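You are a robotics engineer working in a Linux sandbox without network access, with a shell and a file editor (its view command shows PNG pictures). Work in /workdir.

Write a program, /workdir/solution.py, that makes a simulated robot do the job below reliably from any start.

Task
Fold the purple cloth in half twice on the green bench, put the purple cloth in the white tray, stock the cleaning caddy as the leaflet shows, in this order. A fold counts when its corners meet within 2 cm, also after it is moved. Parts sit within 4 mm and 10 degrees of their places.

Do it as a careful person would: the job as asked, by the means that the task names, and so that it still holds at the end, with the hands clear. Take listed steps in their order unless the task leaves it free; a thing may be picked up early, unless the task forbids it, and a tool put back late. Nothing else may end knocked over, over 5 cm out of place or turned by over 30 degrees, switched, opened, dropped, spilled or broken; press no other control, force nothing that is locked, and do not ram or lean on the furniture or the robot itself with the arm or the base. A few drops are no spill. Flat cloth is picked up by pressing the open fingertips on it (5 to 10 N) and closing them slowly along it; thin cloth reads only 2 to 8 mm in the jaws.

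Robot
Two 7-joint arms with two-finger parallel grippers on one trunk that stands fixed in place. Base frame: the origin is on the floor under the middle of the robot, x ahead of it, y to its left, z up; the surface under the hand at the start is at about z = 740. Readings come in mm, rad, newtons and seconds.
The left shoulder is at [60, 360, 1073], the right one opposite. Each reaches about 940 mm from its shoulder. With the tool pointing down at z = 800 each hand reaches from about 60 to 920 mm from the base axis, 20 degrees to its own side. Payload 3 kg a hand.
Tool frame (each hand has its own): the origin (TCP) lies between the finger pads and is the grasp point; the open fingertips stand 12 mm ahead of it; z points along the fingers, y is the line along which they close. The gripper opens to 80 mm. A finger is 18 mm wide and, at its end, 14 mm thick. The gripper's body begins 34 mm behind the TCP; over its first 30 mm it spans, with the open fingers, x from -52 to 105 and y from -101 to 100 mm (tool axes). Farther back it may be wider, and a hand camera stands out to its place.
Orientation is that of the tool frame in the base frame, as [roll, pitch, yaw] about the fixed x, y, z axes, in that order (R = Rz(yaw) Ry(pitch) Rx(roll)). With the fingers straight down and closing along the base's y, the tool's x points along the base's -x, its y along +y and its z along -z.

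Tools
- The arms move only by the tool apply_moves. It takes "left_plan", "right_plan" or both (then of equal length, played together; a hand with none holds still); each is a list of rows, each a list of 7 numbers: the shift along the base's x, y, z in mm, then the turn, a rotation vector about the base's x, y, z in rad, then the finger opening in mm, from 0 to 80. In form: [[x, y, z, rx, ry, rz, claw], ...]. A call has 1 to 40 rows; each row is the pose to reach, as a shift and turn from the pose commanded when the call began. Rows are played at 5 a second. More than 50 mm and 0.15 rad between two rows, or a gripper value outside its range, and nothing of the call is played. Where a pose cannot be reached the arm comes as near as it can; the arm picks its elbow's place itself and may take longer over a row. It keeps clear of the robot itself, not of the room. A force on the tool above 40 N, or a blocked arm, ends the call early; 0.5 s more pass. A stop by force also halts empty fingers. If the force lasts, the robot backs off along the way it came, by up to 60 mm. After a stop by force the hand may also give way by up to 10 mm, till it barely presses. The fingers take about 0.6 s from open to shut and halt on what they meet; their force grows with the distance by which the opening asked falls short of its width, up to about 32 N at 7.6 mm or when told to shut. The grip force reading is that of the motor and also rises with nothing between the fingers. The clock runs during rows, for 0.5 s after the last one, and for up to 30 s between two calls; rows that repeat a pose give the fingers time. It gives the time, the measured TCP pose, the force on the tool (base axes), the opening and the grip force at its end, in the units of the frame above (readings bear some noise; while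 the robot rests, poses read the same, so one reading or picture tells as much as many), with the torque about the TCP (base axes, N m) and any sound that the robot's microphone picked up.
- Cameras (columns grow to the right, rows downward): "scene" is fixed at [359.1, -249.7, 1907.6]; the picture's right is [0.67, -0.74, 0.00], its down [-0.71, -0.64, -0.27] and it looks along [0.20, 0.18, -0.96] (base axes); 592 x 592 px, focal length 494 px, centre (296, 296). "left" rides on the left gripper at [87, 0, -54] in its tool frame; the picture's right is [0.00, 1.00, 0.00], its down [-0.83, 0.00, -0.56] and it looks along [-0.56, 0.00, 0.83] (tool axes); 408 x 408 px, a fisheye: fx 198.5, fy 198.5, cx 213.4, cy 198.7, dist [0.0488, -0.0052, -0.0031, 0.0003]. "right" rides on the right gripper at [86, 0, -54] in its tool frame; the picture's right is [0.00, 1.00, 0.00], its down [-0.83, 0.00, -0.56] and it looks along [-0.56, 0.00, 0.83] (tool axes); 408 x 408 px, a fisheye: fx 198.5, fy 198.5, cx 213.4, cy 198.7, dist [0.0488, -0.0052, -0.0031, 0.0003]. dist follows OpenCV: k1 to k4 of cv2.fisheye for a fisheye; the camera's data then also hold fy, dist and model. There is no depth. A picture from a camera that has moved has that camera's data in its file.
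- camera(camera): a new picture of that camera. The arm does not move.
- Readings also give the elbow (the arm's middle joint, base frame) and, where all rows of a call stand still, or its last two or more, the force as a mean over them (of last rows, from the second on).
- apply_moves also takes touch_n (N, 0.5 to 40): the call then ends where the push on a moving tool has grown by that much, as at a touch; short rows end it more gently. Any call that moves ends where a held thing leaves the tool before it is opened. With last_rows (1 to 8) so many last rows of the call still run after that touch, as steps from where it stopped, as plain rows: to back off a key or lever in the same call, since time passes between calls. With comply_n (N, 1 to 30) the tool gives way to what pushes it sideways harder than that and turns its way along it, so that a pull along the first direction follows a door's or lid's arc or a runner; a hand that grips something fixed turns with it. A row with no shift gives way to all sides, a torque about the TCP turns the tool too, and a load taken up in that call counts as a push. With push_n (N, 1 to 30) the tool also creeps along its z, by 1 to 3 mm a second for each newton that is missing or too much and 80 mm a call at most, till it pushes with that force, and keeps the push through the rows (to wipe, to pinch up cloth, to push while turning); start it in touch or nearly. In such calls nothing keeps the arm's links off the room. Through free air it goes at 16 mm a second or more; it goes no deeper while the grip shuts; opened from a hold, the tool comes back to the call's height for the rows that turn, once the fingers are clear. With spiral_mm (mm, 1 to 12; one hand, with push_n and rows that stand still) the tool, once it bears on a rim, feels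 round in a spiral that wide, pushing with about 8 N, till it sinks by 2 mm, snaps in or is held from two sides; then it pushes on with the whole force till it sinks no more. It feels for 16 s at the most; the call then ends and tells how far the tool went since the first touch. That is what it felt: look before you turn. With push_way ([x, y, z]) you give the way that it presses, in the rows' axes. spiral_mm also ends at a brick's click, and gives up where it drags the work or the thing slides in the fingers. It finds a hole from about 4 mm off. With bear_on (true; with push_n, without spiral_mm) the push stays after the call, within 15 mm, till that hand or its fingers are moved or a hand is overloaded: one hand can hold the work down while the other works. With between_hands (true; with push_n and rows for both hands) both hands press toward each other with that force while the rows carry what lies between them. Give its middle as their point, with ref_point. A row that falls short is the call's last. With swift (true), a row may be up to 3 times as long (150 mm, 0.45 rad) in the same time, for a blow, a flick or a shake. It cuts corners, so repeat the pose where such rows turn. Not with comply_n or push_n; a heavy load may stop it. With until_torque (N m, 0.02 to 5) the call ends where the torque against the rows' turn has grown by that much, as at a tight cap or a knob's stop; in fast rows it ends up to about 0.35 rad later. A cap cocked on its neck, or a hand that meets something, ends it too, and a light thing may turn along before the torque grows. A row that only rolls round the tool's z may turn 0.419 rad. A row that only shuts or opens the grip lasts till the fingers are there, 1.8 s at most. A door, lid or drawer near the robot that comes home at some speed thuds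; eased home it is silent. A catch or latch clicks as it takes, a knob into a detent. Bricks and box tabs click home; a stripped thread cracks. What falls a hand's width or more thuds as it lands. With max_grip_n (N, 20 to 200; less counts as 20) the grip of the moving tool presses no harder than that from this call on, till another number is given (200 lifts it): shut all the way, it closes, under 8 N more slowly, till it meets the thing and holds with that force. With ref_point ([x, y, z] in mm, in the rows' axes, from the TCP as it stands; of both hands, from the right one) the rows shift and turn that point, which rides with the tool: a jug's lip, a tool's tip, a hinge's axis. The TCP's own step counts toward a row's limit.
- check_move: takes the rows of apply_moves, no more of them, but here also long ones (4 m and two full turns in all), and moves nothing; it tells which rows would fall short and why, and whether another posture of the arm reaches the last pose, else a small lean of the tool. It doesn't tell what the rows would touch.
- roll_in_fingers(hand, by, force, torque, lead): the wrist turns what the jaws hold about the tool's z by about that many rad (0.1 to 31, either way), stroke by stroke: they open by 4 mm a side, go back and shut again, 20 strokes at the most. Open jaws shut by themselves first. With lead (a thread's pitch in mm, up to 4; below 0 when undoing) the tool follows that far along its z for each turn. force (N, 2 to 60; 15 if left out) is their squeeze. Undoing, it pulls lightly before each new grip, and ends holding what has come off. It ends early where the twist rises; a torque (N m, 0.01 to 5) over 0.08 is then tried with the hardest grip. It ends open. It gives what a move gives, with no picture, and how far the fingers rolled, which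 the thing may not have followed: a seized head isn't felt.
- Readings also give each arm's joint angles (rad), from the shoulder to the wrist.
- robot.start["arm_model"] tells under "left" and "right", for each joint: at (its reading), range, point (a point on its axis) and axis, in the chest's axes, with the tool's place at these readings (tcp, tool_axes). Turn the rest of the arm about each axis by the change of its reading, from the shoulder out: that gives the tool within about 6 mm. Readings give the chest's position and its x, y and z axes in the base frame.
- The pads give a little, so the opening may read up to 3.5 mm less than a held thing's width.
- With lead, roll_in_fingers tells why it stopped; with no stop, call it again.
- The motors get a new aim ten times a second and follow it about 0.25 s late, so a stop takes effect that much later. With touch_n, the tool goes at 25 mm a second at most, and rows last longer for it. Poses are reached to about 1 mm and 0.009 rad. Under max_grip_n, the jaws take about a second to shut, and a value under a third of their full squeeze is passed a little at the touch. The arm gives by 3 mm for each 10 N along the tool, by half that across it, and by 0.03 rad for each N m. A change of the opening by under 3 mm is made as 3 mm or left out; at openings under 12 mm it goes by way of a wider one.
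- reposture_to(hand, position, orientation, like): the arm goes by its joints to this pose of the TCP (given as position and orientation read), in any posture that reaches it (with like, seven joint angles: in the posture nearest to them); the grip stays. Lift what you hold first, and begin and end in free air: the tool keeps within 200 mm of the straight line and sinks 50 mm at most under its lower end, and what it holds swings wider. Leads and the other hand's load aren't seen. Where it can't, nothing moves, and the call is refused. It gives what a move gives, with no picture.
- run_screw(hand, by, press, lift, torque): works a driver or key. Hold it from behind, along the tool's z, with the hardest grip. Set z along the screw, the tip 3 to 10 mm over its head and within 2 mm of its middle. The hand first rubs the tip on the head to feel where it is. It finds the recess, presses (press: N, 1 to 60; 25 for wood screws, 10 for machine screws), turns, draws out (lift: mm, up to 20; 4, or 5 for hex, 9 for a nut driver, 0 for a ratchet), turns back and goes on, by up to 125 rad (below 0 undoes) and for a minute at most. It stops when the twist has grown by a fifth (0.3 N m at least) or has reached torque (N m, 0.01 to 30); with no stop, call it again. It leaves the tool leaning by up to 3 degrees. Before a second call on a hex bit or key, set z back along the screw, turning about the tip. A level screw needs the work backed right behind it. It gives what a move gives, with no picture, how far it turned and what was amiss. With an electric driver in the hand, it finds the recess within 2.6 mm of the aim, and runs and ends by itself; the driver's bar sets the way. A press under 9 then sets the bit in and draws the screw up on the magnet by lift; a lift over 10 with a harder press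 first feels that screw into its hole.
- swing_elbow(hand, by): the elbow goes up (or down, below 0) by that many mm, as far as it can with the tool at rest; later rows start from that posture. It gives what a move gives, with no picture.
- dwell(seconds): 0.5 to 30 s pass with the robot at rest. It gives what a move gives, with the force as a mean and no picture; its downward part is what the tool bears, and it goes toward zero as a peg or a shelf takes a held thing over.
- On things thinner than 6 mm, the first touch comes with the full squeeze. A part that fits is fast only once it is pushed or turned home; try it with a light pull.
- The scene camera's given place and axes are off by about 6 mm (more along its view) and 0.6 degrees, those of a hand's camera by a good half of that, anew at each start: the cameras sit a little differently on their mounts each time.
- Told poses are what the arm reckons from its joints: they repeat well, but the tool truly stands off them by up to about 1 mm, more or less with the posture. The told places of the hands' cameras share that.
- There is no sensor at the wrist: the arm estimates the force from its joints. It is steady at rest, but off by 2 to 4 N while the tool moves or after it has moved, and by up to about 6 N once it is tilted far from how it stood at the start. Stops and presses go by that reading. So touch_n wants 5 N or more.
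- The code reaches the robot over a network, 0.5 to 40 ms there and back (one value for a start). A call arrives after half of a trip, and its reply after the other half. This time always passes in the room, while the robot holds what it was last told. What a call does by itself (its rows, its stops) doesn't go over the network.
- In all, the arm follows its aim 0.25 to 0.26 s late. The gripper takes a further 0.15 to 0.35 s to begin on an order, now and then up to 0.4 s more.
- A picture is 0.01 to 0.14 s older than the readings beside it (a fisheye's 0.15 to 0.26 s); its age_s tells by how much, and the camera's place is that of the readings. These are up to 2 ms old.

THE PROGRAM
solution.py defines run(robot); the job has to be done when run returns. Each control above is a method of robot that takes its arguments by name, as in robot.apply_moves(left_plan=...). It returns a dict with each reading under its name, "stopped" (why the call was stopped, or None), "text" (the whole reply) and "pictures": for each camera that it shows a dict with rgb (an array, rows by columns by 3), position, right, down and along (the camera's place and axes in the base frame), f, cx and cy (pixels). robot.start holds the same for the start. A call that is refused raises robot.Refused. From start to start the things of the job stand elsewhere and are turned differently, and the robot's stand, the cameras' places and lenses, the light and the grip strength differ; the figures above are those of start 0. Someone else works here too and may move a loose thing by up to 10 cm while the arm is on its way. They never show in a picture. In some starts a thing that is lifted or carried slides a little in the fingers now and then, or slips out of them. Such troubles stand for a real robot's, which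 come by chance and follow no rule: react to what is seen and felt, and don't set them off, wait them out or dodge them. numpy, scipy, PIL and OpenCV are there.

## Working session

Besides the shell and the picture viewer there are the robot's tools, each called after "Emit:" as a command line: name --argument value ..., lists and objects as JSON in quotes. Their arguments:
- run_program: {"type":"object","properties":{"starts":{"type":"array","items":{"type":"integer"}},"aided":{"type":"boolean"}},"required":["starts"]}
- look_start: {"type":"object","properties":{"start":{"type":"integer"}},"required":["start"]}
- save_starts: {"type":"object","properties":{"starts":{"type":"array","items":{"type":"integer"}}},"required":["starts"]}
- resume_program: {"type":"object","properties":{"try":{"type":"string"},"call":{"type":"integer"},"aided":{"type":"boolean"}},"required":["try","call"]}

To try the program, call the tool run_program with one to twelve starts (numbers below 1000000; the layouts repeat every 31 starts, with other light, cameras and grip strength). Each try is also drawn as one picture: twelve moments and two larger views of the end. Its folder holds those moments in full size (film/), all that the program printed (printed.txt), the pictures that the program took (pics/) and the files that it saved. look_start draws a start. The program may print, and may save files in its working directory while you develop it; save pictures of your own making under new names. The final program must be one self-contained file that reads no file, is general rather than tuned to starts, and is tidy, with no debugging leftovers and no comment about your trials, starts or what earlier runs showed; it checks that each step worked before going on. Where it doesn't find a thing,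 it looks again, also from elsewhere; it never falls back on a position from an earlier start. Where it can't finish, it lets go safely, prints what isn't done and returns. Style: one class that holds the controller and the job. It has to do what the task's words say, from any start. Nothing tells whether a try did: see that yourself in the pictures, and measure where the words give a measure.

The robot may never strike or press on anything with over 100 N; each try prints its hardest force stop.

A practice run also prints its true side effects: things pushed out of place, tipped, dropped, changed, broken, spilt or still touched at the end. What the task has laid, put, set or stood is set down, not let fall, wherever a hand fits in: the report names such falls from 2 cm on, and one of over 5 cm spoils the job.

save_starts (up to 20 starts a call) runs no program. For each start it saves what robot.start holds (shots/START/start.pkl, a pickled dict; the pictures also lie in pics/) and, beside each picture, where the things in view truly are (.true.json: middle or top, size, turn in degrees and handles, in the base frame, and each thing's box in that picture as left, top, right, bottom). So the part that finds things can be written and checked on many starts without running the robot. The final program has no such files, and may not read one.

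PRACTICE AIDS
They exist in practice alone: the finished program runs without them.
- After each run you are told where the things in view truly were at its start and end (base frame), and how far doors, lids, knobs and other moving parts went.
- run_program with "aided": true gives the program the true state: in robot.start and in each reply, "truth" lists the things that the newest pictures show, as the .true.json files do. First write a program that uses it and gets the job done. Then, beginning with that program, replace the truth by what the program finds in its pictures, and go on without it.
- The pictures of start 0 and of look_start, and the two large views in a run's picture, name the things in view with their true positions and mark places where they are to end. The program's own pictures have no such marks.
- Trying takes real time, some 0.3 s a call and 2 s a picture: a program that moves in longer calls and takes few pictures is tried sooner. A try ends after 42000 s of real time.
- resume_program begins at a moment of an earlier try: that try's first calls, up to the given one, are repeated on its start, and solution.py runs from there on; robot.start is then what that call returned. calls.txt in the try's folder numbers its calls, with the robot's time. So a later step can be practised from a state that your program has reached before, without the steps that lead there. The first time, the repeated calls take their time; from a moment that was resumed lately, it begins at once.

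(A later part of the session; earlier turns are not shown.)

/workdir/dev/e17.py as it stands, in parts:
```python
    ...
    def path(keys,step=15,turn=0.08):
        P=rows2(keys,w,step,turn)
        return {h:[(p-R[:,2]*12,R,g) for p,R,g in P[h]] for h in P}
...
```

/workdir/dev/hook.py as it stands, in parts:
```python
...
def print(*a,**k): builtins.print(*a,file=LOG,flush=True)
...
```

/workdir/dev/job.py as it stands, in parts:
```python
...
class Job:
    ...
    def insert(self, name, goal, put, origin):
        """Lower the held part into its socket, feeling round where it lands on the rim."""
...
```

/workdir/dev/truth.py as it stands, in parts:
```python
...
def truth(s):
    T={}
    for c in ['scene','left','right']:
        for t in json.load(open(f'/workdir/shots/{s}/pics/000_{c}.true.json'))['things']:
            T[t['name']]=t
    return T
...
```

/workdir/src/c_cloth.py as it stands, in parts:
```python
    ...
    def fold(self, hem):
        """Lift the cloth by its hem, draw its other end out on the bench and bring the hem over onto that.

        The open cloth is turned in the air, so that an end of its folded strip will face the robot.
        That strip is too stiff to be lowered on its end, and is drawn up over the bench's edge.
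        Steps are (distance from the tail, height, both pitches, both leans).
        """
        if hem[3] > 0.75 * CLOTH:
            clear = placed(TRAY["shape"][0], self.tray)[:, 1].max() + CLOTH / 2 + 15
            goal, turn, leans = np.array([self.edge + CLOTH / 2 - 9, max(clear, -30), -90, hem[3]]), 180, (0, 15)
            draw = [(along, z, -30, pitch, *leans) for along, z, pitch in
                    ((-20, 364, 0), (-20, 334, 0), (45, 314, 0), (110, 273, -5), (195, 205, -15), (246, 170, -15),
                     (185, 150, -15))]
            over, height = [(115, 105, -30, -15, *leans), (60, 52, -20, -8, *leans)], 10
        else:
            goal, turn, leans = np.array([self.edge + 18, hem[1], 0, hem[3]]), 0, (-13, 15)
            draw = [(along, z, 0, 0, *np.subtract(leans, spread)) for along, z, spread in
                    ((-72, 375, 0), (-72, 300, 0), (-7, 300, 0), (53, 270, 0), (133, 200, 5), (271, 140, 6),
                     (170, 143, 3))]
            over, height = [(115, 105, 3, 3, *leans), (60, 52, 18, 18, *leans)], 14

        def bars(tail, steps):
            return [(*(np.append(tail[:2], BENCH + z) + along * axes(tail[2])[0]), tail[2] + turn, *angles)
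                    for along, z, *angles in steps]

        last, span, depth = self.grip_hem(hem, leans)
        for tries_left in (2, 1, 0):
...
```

```bash
cd /workdir && cat src/d_caddy.py src/e_tail.py; cat dev/build.sh dev/cl.sh dev/lg.sh; ls dev; cat dev/hook.py 2>/dev/null
```

```text
    # Finding the caddy and its parts

    def find_caddy(self, views):
        poses = [(x, y, BENCH, heading, 0, 0) for x in np.arange(self.edge + 35, self.edge + 230, 8)
                 for y in range(-50, 750, 8) for heading in range(-30, 31, 6)]
        rough = poses[np.argmax(colour_fit(views, CADDY, poses))]
        pose, fit = search(lambda trials: colour_fit(views, CADDY, trials), rough, (8, 8, 0, 5, 0, 0))
        return edge_fit(views, CADDY, pose, (6, 6, 0, 3, 0, 0))[0] if fit > 0.25 else None

    def socket(self, name):
        """The pose that a part has in the caddy."""
        along, foot = PARTS[name]["socket"]
        origin = placed(np.array([[0, along, foot + PARTS[name]["grip"]]]), self.caddy)[0]
        return np.array([*origin, self.caddy[3] + 90, 0, 0])

    def is_stocked(self, name, views):
        """Whether a part shows above the rim of its socket."""
        thing, pose = PARTS[name], self.socket(name)
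        shown = [(colour, spots[placed(spots, pose)[:, 2] > BENCH + CADDY_RIM]) for colour, spots in thing["spots"]]
        shown = [(colour, spots) for colour, spots in shown if len(spots) and colour != "coloured"]
        if name == "cap":
            shown = [("white", lathe((26, 11.5))[::2])]
        fit = search(lambda poses: colour_fit(views, dict(thing, spots=shown), poses), pose, (2.5, 2.5, 0, 0, 0, 0))[1]
        return fit > (0.85 if name == "cap" else 0.4)

    def refine(self, name, views, pose):
        """A part's pose near a guess, and how well its colours and outline fit there."""
        thing = PARTS[name]
        turn = 0 if thing["turned"] and pose[4] % 180 == 0 else 1
        pose, _ = search(lambda poses: colour_fit(views, thing, poses), pose, (6, 6, 0, 12 * turn, 0, 0), rounds=4)
        for span in (5, 1.5):
            pose, outline = edge_fit(views, thing, pose, (span, span, 0, 2 * span * turn, 0, 0))
        return pose, colour_fit(views, thing, pose)[0] * outline

    def find_part(self, name, views, rests, near=None):
        """The pose in which a part stands or lies, near a place or anywhere on the bench; or None."""
        thing = PARTS[name]
        colour, spots = thing["spots"][0]
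        xs, ys = np.arange(self.edge, self.back + 10, 5), self.caddy[1] + np.arange(-520, 420, 5)
        if near is not None:
            xs, ys = [middle + np.arange(-15, 16, 3) for middle in near[:2]]
        found = []
        for tilt, spin in rests:
            headings = [0] if thing["turned"] and tilt % 180 == 0 else range(0, 360, 15)
            poses = np.array([resting(thing, 0, 0, heading, tilt, spin) for heading in headings])
            anchors = placed(np.median(spots[:, 2]) * UP[None], poses)[:, 0]
            shares = plan_view(views, colour, xs, ys, anchors[0, 2]).mean(0)
            poses[:, :2] -= anchors[:, :2]
            poses = [pose + [xs[i], ys[j], 0, 0, 0, 0] for i, j in np.argwhere(shares > 0.45 * shares.max())
                     for pose in poses]
            if poses:
                found.append(self.refine(name, views, poses[np.argmax(colour_fit(views, thing, poses))]))
        pose, fit = max(found, key=lambda candidate: candidate[1], default=(None, 0))
        return pose if fit > 0.1 else None

    def masked(self, views):
        """The views without the white of the parts found so far, which could pass for the cap."""
        views = [dict(view, white=view["white"].copy()) for view in views]
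        for view, (name, pose) in product(views, self.parts.items()):
            points = placed(PARTS[name]["points"], pose)
            outline = project(view, points[outline_of(view, points)]).round().astype(np.int32)
            if name != "cap":
                cv2.fillConvexPoly(view["white"], outline, 0)
        return [dict(view, coloured=1 - view["white"]) for view in views]

    def find_parts(self, views):
        self.parts, self.stocked = {}, set()
        for name in sorted(PARTS, key=lambda name: name == "cap"):
            if (name != "cap" or "mister" in self.stocked) and self.is_stocked(name, views):
                self.stocked.add(name)
                pose = self.socket(name)
            elif name == "cap":
                pose = self.find_part(name, self.masked(views), [(0, 0)])
            else:
                pose = self.find_part(name, views, PARTS[name]["rests"])
            if pose is not None:
                self.parts[name] = pose

    def inspect(self, name):
        """Take a closer look at how a part lies."""
        x, y = self.parts[name][:2]
        views = [self.view_from("left", min(x + ahead, self.back - 80), y + side, BENCH + 150)
                 for ahead, side in ((40, -90), (-20, 0), (40, 90))]
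        self.parts[name] = self.refine(name, views, self.parts[name])[0]

    def find_clutter(self, views):
        """Points over whatever else covers the bench, as the tray and other people's things."""
        xs, ys = np.arange(self.edge + 12, self.back - 12, 8), self.caddy[1] + np.arange(-480, 400, 8)
        covered = (plan_view(views, "green", xs, ys).max(0) < 0.3).astype(np.uint8)
        rows, columns = np.nonzero(cv2.morphologyEx(covered, cv2.MORPH_OPEN, np.ones((3, 3))))
        cells = np.column_stack([xs[rows], ys[columns]])
        known = np.vstack([placed(CADDY["points"], self.caddy), self.solids()])
        cells = cells[cKDTree(known[:, :2]).query(cells)[0] > 35]
        return np.array([(x, y, BENCH + z) for x, y in cells for z in (10, 25, 40)]).reshape(-1, 3)

    def survey(self):
        """Find the caddy and its parts, from more places as long as one of them is missing."""
        self.set_jaws(["left"], 80)
        middle = 300.0 if self.caddy is None else self.caddy[1]
        views = [self.view_from("left", x, middle + side, 970) for x, side in ((640, -130), (770, 0), (640, 130))]
        spots = [(560, 0, 910), (760, 220, 990), (760, -220, 990), (600, -380, 990)]
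        caddy = self.find_caddy(views)
        for x, side, z in spots:
            views.append(self.view_from("left", x, (middle if caddy is None else caddy[1]) + side, z))
            caddy = self.find_caddy(views)
            if caddy is None:
                continue
            if self.caddy is None or np.abs(caddy - self.caddy).max() > 3:
                self.caddy = edge_fit(views[3:4], CADDY, caddy, (1.5, 1.5, 0, 0.7, 0, 0))[0]
            if self.back is None:
                xs, ys = np.arange(caddy[0] + 150, 1150, 2), caddy[1] + np.arange(-220, 40, 4)
                self.back = xs[np.argmax(plan_view(views, "green", xs, ys).max(0).mean(1) < 0.15)]
            self.find_parts(views)
            if len(self.parts) == len(PARTS):
                break
        if caddy is None:
            raise RuntimeError("the caddy can't be found")
        self.clutter = self.find_clutter(views)

    # Planning the left hand's grips

    def solids(self, but=None):
        return np.vstack([placed(PARTS[name]["points"], pose) for name, pose in self.parts.items() if name != but]
                         + [np.empty((0, 3))])

    def gauge(self, but, gap):
        """A function that tells the room which the left hand and its load have at a key."""
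        things = cKDTree(np.vstack([self.solids(but), placed(CADDY["points"], self.caddy), self.clutter]))
        finger = FINGER + [0, gap / 2, 0]
        hand = np.vstack([GRIPPER, finger, finger * [1, -1, 1]])

        def room(key, load=None):
            position, frame = tool_pose("left", key)
            points = position + (hand if load is None else np.vstack([hand, load])) @ frame.T
            x, _, z = points.T
            over_bench = np.hypot(np.maximum(self.edge - x, 0), np.maximum(z - BENCH, 0))
            over_bench[len(GRIPPER):len(hand)] = 99
            return min(over_bench.min(), (self.back + 0.35 * (z - BENCH) - x).min() + 2,
                       things.query(points[z < BENCH + 150], distance_upper_bound=20)[0].min(initial=20))

        return room

    @staticmethod
    def grip_key(pose, lean):
        """The left hand's key with its pads on the origin of a part, or as near as the bench allows."""
        key = np.array([0, 0, 0, (pose[3] + 230) % 360 - 140, 0, lean], float)
        key[:3] = pose[:3] + FINGERTIP * tool_pose("left", key)[1][:, 2]
        key[2] = max(key[2], BENCH + 2 + 9 * abs(np.sin(np.radians(lean))))
        return key

    @staticmethod
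    def spellings(name, pose):
        """The poses that place a part alike; the fingers can close across the heading of each."""
        if PARTS[name]["turned"] and pose[4] % 180 == 0:
            return [np.array([*pose[:3], heading, *pose[4:]]) for heading in np.arange(0, 360, 7.5)]
        return [pose, pose * [1, 1, 1, 1, -1, 1] + [0, 0, 0, 180, 0, 0]]

    def merit(self, room, key):
        """How good a key is for its room and for the arm's stretch; very low where it can't be used."""
        position, frame = tool_pose("left", key)
        stretch = np.linalg.norm(position - 210 * frame[:, 2] - SHOULDER["left"])
        space = room(key) if stretch < 803 else 0
        strain = max(0, stretch - 770) / 5 + max(0, abs(key[3] - 45) - 125) / 5 + abs(key[5]) / 7
        return min(space, 14) - strain if space > 6 else -np.inf

    def sight(self, name, key):
        """How far other parts stand from the left camera's line of sight to a part."""
        position, frame = tool_pose("left", key)
        line = np.linspace(position + 87 * frame[:, 0], position, 12)[:, :2]
        return min([np.linalg.norm(line - pose[:2], axis=1).min()
                    for other, pose in self.parts.items() if other != name] + [60])

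    def route(self, start, goal, room, load=None):
        """The lowest way from one key over to another with room all along, or None."""
        across = np.append(axes(heading_of(goal - start))[1], [0, 0, 0])
        for height, bend in product(range(20, 241, 20), (0, 60, -60)):
            path = np.array([start, start, (start + goal) / 2 + bend * across, goal, goal])
            path[1:4, 0] = np.clip(path[1:4, 0], min(start[0], goal[0]), self.back - 110)
            path[:, 2] = np.maximum(path[:, 2], BENCH + height)
            if all(room(key, load) > 13 for key in [path[0], *self.steps([path], 15, 10)[::-1, 0]]):
                return list(path)
        return None

    def plan_transfer(self, name, goals, room):
        """How to bring a part to one of some poses: its pose as gripped, the two keys and the routes."""
        plans, put_merits = [], {}
        goals = [spelling for goal in goals for spelling in self.spellings(name, goal)]
        for pose, lean in product(self.spellings(name, self.parts[name]), (0, -12, 12, -22, 22, -35, 35, 47)):
            take = self.grip_key(pose, lean)
            ends = [(i, lean + goal[4] - pose[4]) for i, goal in enumerate(goals) if abs(lean + goal[4] - pose[4]) < 50]
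            merit = self.merit(room, take) + self.sight(name, take) / 10 if ends else -np.inf
            for i, end in ends if np.isfinite(merit) else []:
                if (i, end) not in put_merits:
                    put_merits[i, end] = self.merit(room, self.grip_key(goals[i], end))
                turn = abs((goals[i][3] + 230) % 360 - 140 - take[3])
                plans.append((merit + put_merits[i, end] - turn / 60, pose, take, goals[i], end))
        plans = sorted((plan for plan in plans if np.isfinite(plan[0])), key=lambda plan: -plan[0])
        tried = []
        for _, pose, take, goal, end in plans:
            put = self.grip_key(goal, end)
            if len(tried) == 25 or any(np.abs(np.append(take, put) - keys).max() < 10 for keys in tried):
                continue
            tried.append(np.append(take, put))
            position, frame = tool_pose("left", take)
            points = placed(PARTS[name]["points"], pose)
            hover = take + RISE * max(points[:, 2].max() + 18 - take[2], 50)
            approach = self.route(self.key["left"], hover, self.gauge(None, self.gap["left"]))
            carry = self.route(take + RISE * 25, put + RISE * 40, room, (points[::3] - position) @ frame)
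            if approach and carry and self.in_reach("left", [*approach, take, *carry, put]):
                return pose, take, goal, put, [*approach, hover], carry
        return None

    def goals(self, name):
        """Sets of poses to bring a part to next, the most useful first: its socket, then clear spots."""
        thing, (tilt, spin) = PARTS[name], self.parts[name][4:]
        things = cKDTree(np.vstack([self.solids(name), placed(CADDY["points"], self.caddy), self.clutter])[:, :2])

        def clear_spot(x):
            spots = [(x, self.caddy[1] - side) for side in range(230, 380, 20)]
            return spots[np.argmax(np.minimum(things.query(spots)[0], 110))]

        if tilt == 0:
            yield [self.socket(name)]
        if tilt < 150:
            yield [resting(thing, *clear_spot(self.edge + x), heading, 0, spin)
                   for x in (70, 140) for heading in ((0,) if thing["turned"] else (0, 45, 90, 135))]
        spot = clear_spot(self.edge + (70 if tilt > 150 else 170))
        yield [resting(thing, *spot, heading, thing["rests"][1][0], spin)
               for heading in ((0,) if tilt > 150 else (180, 210, 240))]

    # Stocking the caddy

    def holding(self, width):
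        return width - 5 < self.jaws("left") < width + 3

    def take(self, name, pose, take, approach, width):
        """Look at a part from close by, then grip it. Returns where its origin is in the tool frame."""
        self.move({"left": approach[:-1]}, stride=40, turn=8)
        self.set_jaws(["left"], width + 20)
        self.move({"left": approach[-1:]}, stride=20, hold=1)
        seen, fit = self.refine(name, [self.look("left")], pose)
        if fit < 0.12 or np.linalg.norm(seen[:2] - pose[:2]) > 7:
            raise RuntimeError(f"the {name} isn't where it was")
        take = take + (seen - pose) * [1, 1, 1, 1, 0, 0]
        self.settle("left", take + RISE * (self.key["left"][2] - take[2] - 8))
        self.move({"left": [take]}, stride=10, touch_n=7)
        self.settle("left", take)
        self.set_jaws(["left"], 0)
        if not self.holding(width):
            raise RuntimeError(f"the fingers missed the {name}")
        position, frame = self.measured("left")
        return take, (seen[:3] - position) @ frame * [1, 0, 1]

    def held_foot(self, name, goal, origin):
        """How far the held part's foot is off the line down to its goal, as the hand's camera sees it."""
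        position, frame = self.measured("left")
        pose = np.array([*(position + frame @ origin), *goal[3:]])
        piece = PARTS[name]["shape"][0]
        view = self.look("left")
        points, normals = silhouette(view, [piece], pose)
        low = points[:, 2] < piece[:, 2].min() + 14
        points, normals = placed(points[low], pose), normals[low]
        colour = view[PARTS[name]["spots"][0][0]]
        directions = np.array(axes(goal[3]))

        def score(shifts):
            pixels = project(view, points + (shifts @ directions)[:, None])
            step = sample(view["image"], pixels + normals) - sample(view["image"], pixels - normals)
            contrast = np.linalg.norm(step, axis=-1)
            inside = sample(colour, pixels - 2 * normals)
            return (contrast / (contrast + 30) * (0.3 + inside)).mean(1) - np.abs(shifts).sum(1) / 100

        return pose[:3] + search(score, (0, 0), (10, 2))[0] @ directions - goal[:3]

    def insert(self, name, goal, put, origin):
        """Lower the held part into its socket, feeling round where it lands on the rim."""
        along, across = axes(goal[3])
        self.settle("left", put + RISE * 40)
        put = put - [*self.held_foot(name, goal, origin)[:2], 0, 0, 0, 0]
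        for a, b in ((0, 0), (2.5, 0), (-2.5, 0), (0, 2.5), (0, -2.5), (5, 0), (-5, 0), (7.5, 0), (-7.5, 0)):
            key = put + [*(a * along + b * across), 0, 0, 0]
            self.settle("left", key + RISE * (self.key["left"][2] - key[2]))
            self.move({"left": [key - RISE * 2]}, stride=2.5, touch_n=6, may_stop=True)
            if self.key["left"][2] - key[2] < 16 or self.jaws("left") < 2:
                return
            self.shift(["left"], UP * 6, stride=6)
        raise RuntimeError(f"the {name} doesn't go in")

    def press_cap(self):
        """Push down on the cap till it clicks."""
        self.move({"left": [self.key["left"]]}, hold=6, push_n=29, push_way=[0, 0, -1], may_stop=True)
        self.clicked |= "snap" in self.reading["text"]

    def set_down(self, key):
        self.move({"left": [key + RISE * 14]}, stride=12, touch_n=6, may_stop=True)
        self.move({"left": [key - RISE * 6]}, stride=2, touch_n=6, may_stop=True)

    def transfer(self, name):
        """Bring a part to its socket or, if it has fallen over, one step nearer to standing."""
        if name == "cap" or self.parts[name][4]:
            self.inspect(name)
        width = 12 if self.parts[name][5] == 90 else PARTS[name]["width"]
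        room = self.gauge(name, width + 20)
        plan = next(filter(None, (self.plan_transfer(name, goals, room) for goals in self.goals(name))), None)
        if plan is None:
            raise RuntimeError(f"no way to grip the {name}")
        pose, take, goal, put, approach, carry = plan
        take, origin = self.take(name, pose, take, approach, width)
        try:
            self.move({"left": [take + RISE * (carry[0][2] - take[2])]}, stride=20)
            self.move({"left": carry[1:]}, stride=25)
            if np.allclose(goal[:3], self.socket(name)[:3]):
                if name == "cap":
                    self.clicked = False
                self.insert(name, goal, put, origin)
                self.clicked |= "snap" in self.reading["text"]
                if name == "cap" and not self.clicked and self.holding(width):
                    self.press_cap()
            else:
                self.set_down(put)
        except RuntimeError:
            self.set_jaws(["left"], 0)
            if self.holding(width):
                self.move({"left": carry[::-1]}, stride=25)
                self.set_down(take)
            raise
        finally:
            self.set_jaws(["left"], width + 16)

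    def tap_cap(self):
        """Click home a cap that sits loose on the mister, with the shut fingertips."""
        top = np.array([*self.socket("cap")[:2], BENCH + CADDY_FLOOR + 114, 90, 0, 0])
        self.move({"left": [top + RISE * 40]})
        self.set_jaws(["left"], 0)
        self.move({"left": [top - RISE * 3]}, stride=4, touch_n=6, may_stop=True)
        self.clicked |= "snap" in self.reading["text"]
        self.press_cap()
        self.clicked |= abs(self.key["left"][2] - top[2]) < 1.2

    def stock_caddy(self):
        """Stock the parts in the leaflet's order. Returns those that aren't in their places."""
        tries = dict.fromkeys(PARTS, 0)
        while True:
            self.survey()
            left = [name for name in PARTS if name not in self.stocked or name == "cap" and not self.clicked]
            doable = [name for name in left if name in self.parts and tries[name] < 9
                      and (name != "cap" or "mister" in self.stocked)]
            if not doable:
                return left
            tries[doable[0]] += 1
            try:
                if doable[0] in self.stocked:
                    self.tap_cap()
                else:
                    self.transfer(doable[0])
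            except RuntimeError as trouble:
                print(f"Looking again, as {trouble}.")
            self.rise(["left"], 150, may_stop=True)

    def run(self):
        self.edge = 452.0
        self.view_from("right", 450, -400, 1050)
        print(self.stock_caddy())


def run(robot):
    Job(robot).run()
#!/bin/bash
# build.sh [dev "main code" [extra.py]]
cd /workdir; cat src/[a-e]_*.py > dev/job.py
if [ "$1" = dev ]; then (cat dev/job.py; cat dev/hook.py; [ -n "$3" ] && cat $3; echo "def MAIN(job):"; echo "    ${2:-job.run()}") > solution.py; else cp dev/job.py solution.py; fi
python -c "import ast;ast.parse(open('solution.py').read())"
#!/bin/bash
# cl.sh N: cloth logs
for d in /workdir/runs/$1_start*; do echo "== $(basename $d)"; grep -E "^#.* (${2:-fold|carry}) |Looking|Error|#[0-9]+ t[0-9]+ \[|MOVED${3:+|$3}" $d/log.txt | sed "s/true ('//; s/jaws.*//" | cut -c1-200; done
#!/bin/bash
# lg.sh N pattern [width]: logs of run N
for d in /workdir/runs/$1_start*; do echo "== $(basename $d)"; grep -E "$2" $d/log.txt | sed 's/^\(END t[0-9]* real [0-9]*\).*/\1/' | cut -c1-${3:-260}; done
base0.py
build.sh
cam.py
cl.sh
e1.py
e10.py
e11.py
e12.py
e13.py
e14.py
e15.py
e16.py
e17.py
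e18.py
e19.py
e2.py
e20.py
e21.py
e22.py
e23.py
e24.py
e25.py
e26.py
e27.py
e28.py
e3.py
e4.py
e5.py
e6.py
e7.py
e8.py
e9.py
hook.py
job.py
kin.py
lg.sh
mk.sh
mont.py
off.py
pp.py
show.py
t1.py
t10.py
t11.py
t12.py
t13.py
t14.py
t2.py
t3.py
t4.py
t5.py
t6.py
t7.py
t8.py
t9.py
tab.py
truth.py
vis.py
x1.py
x2.py
x3.py

# ---- development only
import pickle, traceback, time, builtins, os
np.set_printoptions(precision=1,suppress=True,linewidth=250)
LOG=open('log.txt','w')
def print(*a,**k): builtins.print(*a,file=LOG,flush=True)
NAMES={'mister':'teal mister','cap':'white mister cap','blower':'red dust blower','brush':'yellow lens brush','swab tube':'blue swab tube','squeegee':'orange squeegee','caddy':'cleaning caddy','cloth':'purple cloth','tray':'tray'}
class Spy:
    def __init__(s,r): s.r=r; s.start=r.start; s.Refused=r.Refused; s.T={}; s.n=0; s.note(r.start); s.seen={}; s.pics=[]; s.where=''; s.last=r.start; s.inhand=None
    def note(s,st):
        t=st.get('truth') or []; t=t.get('things',[]) if isinstance(t,dict) else t
        s.fresh={x['name']:x for x in t}; s.T.update(s.fresh)
    def __getattr__(s,n):
        f=getattr(s.r,n)
        def g(**k):
            st=f(**k); s.n+=1
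            if n=='check_move':
                if 'every row' not in st['text']: print('   check',st['text'][10:130].replace('\n',' '))
                return st
            s.note(st)
            if n!='camera': s.last=st
            ex=[l for l in st['text'].split('\n') if not l.startswith(('left_','right_','time','chest','left joints','right joints','truth'))]
            if n=='camera':
                c=k['camera']; s.pics.append(dict(call=s.n,cam=c,where=s.where,pic={a:b for a,b in st['pictures'][c].items()},read={a:b for a,b in s.last.items() if a not in('pictures','text','truth','arm_model')},truth=dict(s.T),fresh=list(s.fresh)))
            elif ex or st['stopped']:
                hs=[h for h in HANDS if h+'_plan' in k] or HANDS
                print('   #%d t%.0f'%(s.n,st['time']),[e.replace('the force on the tool changed by as much as was asked','TOUCH').split('; the commanded')[0][:130] for e in ex],*[(h[0],st[h+'_position'],st[h+'_force'],st[h+'_finger_gap']) for h in hs])
            for nm,x in s.fresh.items():
                if nm in NAMES.values() and ('centre' in x or 'top' in x):
                    c=np.array(x.get('centre',x.get('top'))); cloth=nm=='purple cloth'
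                    if nm in s.seen and np.linalg.norm(c-s.seen[nm])>5 and (s.where.split(':')[-1] not in nm or not s.where) and (not cloth or min(s.last[h+'_position'][2] for h in HANDS)>850 and min(s.last[h+'_finger_gap'] for h in HANDS)>20): print('   MOVED #%d'%s.n,s.where,nm,s.seen[nm],'->',c,x.get('tilt'))
                    s.seen[nm]=c
            part=s.where.split(':')[-1]
            if part in PARTS and NAMES[part] in s.fresh and n=='apply_moves' and k['left_plan'][-1][6]==0 and st['left_finger_gap']>3:
                R=Rotation.from_euler('xyz',st['left_orientation']).as_matrix(); v=(np.array(s.T[NAMES[part]]['centre'])-st['left_position'])@R
                if s.inhand is not None and np.linalg.norm(v-s.inhand)>2.2: print('   SLID #%d'%s.n,part,s.inhand,v,s.T[NAMES[part]]['tilt'])
                s.inhand=v
            elif n=='apply_moves': s.inhand=None
            return st
        return g
    def tr(s,name):
        x=s.T.get(NAMES[name])
        if not x: return None
        if name=='cloth':
            c=np.array(x['own_corners']); D=np.linalg.norm(c[:,None]-c,axis=2)
            return str(c.astype(int).tolist()).replace(', ',' '),x['top_z'],x['lies_open'],*(['GAP %.0f'%D.max()] if D.max()<100 else ['gap %.0f %.0f'%(D[0,3],D[1,2])] if D[0,3]<100 else [])
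        if name=='tray': return x['top'],x['yaw']
        return [int(v) for v in x['centre']],x['yaw'],x['tilt']
def short(v):
    if isinstance(v,dict): return '{..}' if 'image' in v else {k:short(x) for k,x in v.items()}
    if isinstance(v,(list,tuple)): return '['+' '.join(str(short(x)) for x in v)+']'
    if isinstance(v,(float,np.floating)): return round(float(v),2)
    return str(v) if isinstance(v,np.ndarray) else v
def middle(n,pose):
    z=PARTS[n]['points'][:,2]; return placed(np.array([[0,0,(z.min()+z.max())/2]]),pose)[0]
def brief(self,name,part,r):
    spy=self.robot
    if name=='survey':
        o='caddy %s back %s clutter %d stocked %d'%(self.caddy[[0,1,3]],self.back,len(self.clutter),len(self.stocked))
        for n in PARTS:
            t=spy.T.get(NAMES[n])
            if n not in self.parts: o+=' | MISSING %s %s'%(n,spy.tr(n))
            elif t:
                e=middle(n,self.parts[n])-t['centre']
                if np.linalg.norm(e)>4.5 or self.parts[n][4] or t['tilt']>5: o+=' | %s%s %s err %s true %s'%('WRONG ' if np.linalg.norm(e)>8 or abs(self.parts[n][4]-t['tilt'])>12 else '',n,self.parts[n][3:],e,spy.tr(n))
        return o
    if name=='plan_transfer': return r and 'take %s put %s carry z %s'%(r[1],r[3],[int(k[2]) for k in r[5]])
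    if name=='take': return short(r[1])
    return short(r)
def trace(name):
    f=getattr(Job,name)
    def g(self,*a,**k):
        spy=self.robot; old=spy.where; part=a[0] if a and isinstance(a[0],str) and a[0] in NAMES else None
        spy.where=name+(':'+part if part else ':cap' if 'cap' in name else '') if not (old and name.startswith('find')) else old
        try: r=f(self,*a,**k)
        finally: spy.where=old
        who=part or ('tray' if name=='find_tray' else 'cloth' if name in CLOTHY else None)
        print('#%d t%.0f'%(spy.n,self.reading['time']),name,part or '',brief(self,name,part,r),*(['| true',spy.tr(who)] if who else []),*(['jaws',self.jaws('left'),self.jaws('right')] if name=='take' or name in CLOTHY else []))
        return r
    setattr(Job,name,g)
CLOTHY=['see_cloth','slide','bring_to_edge','grip_hem','fold','carry']
for n in ['survey','plan_transfer','take','held_foot','transfer','mount_error','find_tray','find_edge','tap_cap','inspect']+CLOTHY:
    if hasattr(Job,n): trace(n)
_hem_fit=hem_fit
def hem_fit(views,hem):
    r=_hem_fit(views,hem)
    if len(views)>1: print('   tail',np.array(hem),'->',r[0],round(r[1],2))
    return r
_rep=Job.reposture
def rep(self,hand,key,like):
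    _rep(self,hand,key,like); print('   repost',hand,np.array(key),[round(q,2) for q in self.reading[hand+'_joint angles']])
Job.reposture=rep
def run(robot):
    spy=Spy(robot); job=Job(spy); t0=time.time()
    try: MAIN(job)
    except Exception: print(traceback.format_exc())
    print('END t%.0f real %.0f'%(job.reading['time'],time.time()-t0),{n:spy.tr(n) for n in NAMES})
    pickle.dump(spy.pics,open('pics.pkl','wb'))
```

View /workdir/start0/pics/000_scene.png

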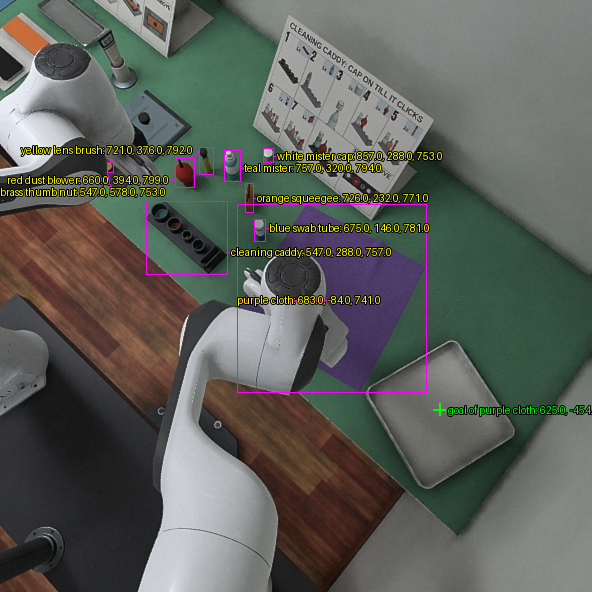

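```bash
cd /workdir && python - <<'E'
import re
s=open('src/c_cloth.py').read()
old=s[s.index("            draw = [(along, z, -30, pitch"):s.index("        else:\n            goal, turn, leans")]
new='''            draw = [(along, z, pitch, 0, *leans) for along, z, pitch in
                    ((-20, 364, -30), (-20, 334, -30), (45, 314, -30), (110, 273, -33), (195, 205, -40),
                     (246, 170, -40), (185, 150, -40))]
            over, height = [(115, 105, -30, 0, *leans), (60, 52, -20, -5, *leans)], 10
'''
s=s.replace(old,new)
s=s.replace("0, hem[3]]), 0, (-13, 15)","0, hem[3]]), 0, (-18, 15)")
s=s.replace("(133, 200, 5), (271, 140, 6),","(133, 200, 3), (271, 140, 4),").replace("(170, 143, 3))]","(170, 143, 2))]")
open('src/c_cloth.py','w').write(s)
E
cat dev/truth.py | head -40; ls shots | head -3; ls shots/0 shots/0/pics
```

```text
import json,pickle,numpy as np
def truth(s):
    T={}
    for c in ['scene','left','right']:
        for t in json.load(open(f'/workdir/shots/{s}/pics/000_{c}.true.json'))['things']:
            T[t['name']]=t
    return T
def start(s): return pickle.load(open(f'/workdir/shots/{s}/start.pkl','rb'))
0
1
10
shots/0:
pics
start.pkl

shots/0/pics:
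000_left.json
000_left.png
000_left.true.json
000_right.json
000_right.png
000_right.true.json
000_scene.json
000_scene.png
000_scene.true.json
```

```bash
cd /workdir && python - <<'E'
import sys; sys.path.insert(0,'dev')
from truth import *
import numpy as np
P=['teal mister','white mister cap','red dust blower','yellow lens brush','blue swab tube','orange squeegee']
for s in range(31):
    T=truth(s)
    t=T.get('tray'); 
    if not t: print(s,'no tray'); continue
    a=np.radians(t['yaw']); left=t['top'][1]+125*(abs(np.cos(a))+abs(np.sin(a)))-8
    ye=max(left+193,-30)
    ps=[(n.split()[-1],T[n]['centre'][:2]) for n in P if n in T]
    m=min(ps,key=lambda p:p[1][1])
    c=T.get('cleaning caddy',{}).get('centre')
    cl=T['purple cloth']
    print(s,'ye %.0f'%ye,'part',m,'caddy',c and c[:2],T.get('cleaning caddy',{}).get('yaw'),'marg %.0f %.0f'%(m[1][1]-15-ye,(c[1]-114-ye) if c else 0),'tray',t['top'][:2],t['yaw'],'cloth',np.mean(cl['own_corners'],0)[:2].round())
E
bash dev/build.sh dev "job.put_cloth_away()"
```

```text
0 ye -30 part ('tube', [675.0, 146.0]) caddy [547.0, 288.0] -90.0 marg 161 204 tray [625.0, -454.0] -109.0 cloth [682. -84.]
1 ye -30 part ('cap', [639.0, 278.0]) caddy None None marg 293 0 tray [763.0, -391.0] -97.0 cloth [677. -14.]
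2 ye -30 part ('tube', [734.0, 146.0]) caddy [547.0, 288.0] -90.0 marg 161 204 tray [660.0, -500.0] -87.0 cloth [680. -87.]
3 ye -30 part ('squeegee', [656.0, 240.0]) caddy [547.0, 338.0] -90.0 marg 255 254 tray [715.0, -407.0] -95.0 cloth [706. -37.]
4 ye -30 part ('squeegee', [660.0, 194.0]) caddy None None marg 209 0 tray [680.0, -451.0] -90.0 cloth [684. -86.]
5 ye -30 part ('cap', [680.0, 203.0]) caddy None None marg 218 0 tray [649.0, -409.0] -73.0 cloth [678. -25.]
6 ye -30 part ('squeegee', [672.0, 233.0]) caddy None None marg 248 0 tray [632.0, -418.0] -98.0 cloth [682. -42.]
7 ye -30 part ('squeegee', [743.0, 153.0]) caddy [547.0, 288.0] -90.0 marg 168 204 tray [675.0, -438.0] -96.0 cloth [666. -61.]
8 ye -30 part ('squeegee', [698.0, 270.0]) caddy [547.0, 388.0] -90.0 marg 285 304 tray [666.0, -384.0] -97.0 cloth [664.  55.]
9 ye -13 part ('cap', [710.0, 281.0]) caddy None None marg 279 0 tray [680.0, -341.0] -99.0 cloth [687.  10.]
10 ye -30 part ('brush', [751.0, 298.0]) caddy None None marg 313 0 tray [658.0, -367.0] -98.0 cloth [697.  -6.]
11 ye -30 part ('tube', [723.0, 139.0]) caddy None None marg 154 0 tray [710.0, -454.0] -90.0 cloth [ 681. -113.]
12 ye -30 part ('squeegee', [666.0, 261.0]) caddy [547.0, 388.0] -90.0 marg 276 304 tray [665.0, -377.0] -91.0 cloth [691.  29.]
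13 ye -30 part ('brush', [746.0, 159.0]) caddy [547.0, 238.0] -90.0 marg 174 154 tray [658.0, -531.0] -97.0 cloth [ 684. -107.]
14 ye -30 part ('cap', [716.0, 180.0]) caddy None None marg 195 0 tray [704.0, -402.0] -78.0 cloth [697. -25.]
15 ye -23 part ('cap', [662.0, 244.0]) caddy [547.0, 388.0] -90.0 marg 252 297 tray [702.0, -368.0] -110.0 cloth [691.   3.]
16 ye -30 part ('blower', [692.0, 187.0]) caddy [547.0, 338.0] -90.0 marg 202 254 tray [710.0, -413.0] -95.0 cloth [706. -37.]
17 ye -30 part ('brush', [688.0, 238.0]) caddy [547.0, 338.0] -90.0 marg 253 254 tray [590.0, -407.0] -91.0 cloth [673. -35.]
18 ye -30 part ('squeegee', [637.0, 205.0]) caddy None None marg 220 0 tray [643.0, -473.0] -90.0 cloth [663. -63.]
19 ye -30 part ('squeegee', [666.0, 142.0]) caddy None None marg 157 0 tray [651.0, -532.0] -85.0 cloth [683. -97.]
20 ye -30 part ('cap', [866.0, 294.0]) caddy [547.0, 388.0] -90.0 marg 309 304 tray [663.0, -347.0] -87.0 cloth [674.  50.]
21 ye -30 part ('squeegee', [708.0, 196.0]) caddy None None marg 211 0 tray [694.0, -483.0] -82.0 cloth [ 690. -108.]
22 ye -30 part ('tube', [790.0, 273.0]) caddy None None marg 288 0 tray [669.0, -413.0] -84.0 cloth [690. -63.]
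23 ye -30 part ('blower', [744.0, 117.0]) caddy None None marg 132 0 tray [692.0, -533.0] -79.0 cloth [ 659. -149.]
24 ye -30 part ('squeegee', [766.0, 159.0]) caddy [547.0, 288.0] -90.0 marg 174 204 tray [626.0, -490.0] -95.0 cloth [675. -98.]
25 ye -30 part ('mister', [734.0, 186.0]) caddy [547.0, 338.0] -90.0 marg 201 254 tray [745.0, -397.0] -78.0 cloth [706. -37.]
26 ye -30 part ('cap', [762.0, 110.0]) caddy [547.0, 238.0] -90.0 marg 125 154 tray [606.0, -501.0] -95.0 cloth [ 675. -153.]
27 ye -30 part ('tube', [647.0, 134.0]) caddy [547.0, 288.0] -90.0 marg 149 204 tray [622.0, -454.0] -76.0 cloth [689. -97.]
28 ye -30 part ('squeegee', [721.0, 115.0]) caddy [547.0, 238.0] -90.0 marg 130 154 tray [603.0, -483.0] -92.0 cloth [ 679. -125.]
29 ye -30 part ('squeegee', [646.0, 119.0]) caddy [547.0, 238.0] -90.0 marg 134 154 tray [727.0, -497.0] -96.0 cloth [ 675. -104.]
30 ye -30 part ('blower', [742.0, 232.0]) caddy [547.0, 338.0] -90.0 marg 247 254 tray [597.0, -398.0] -94.0 cloth [690. -47.]
```

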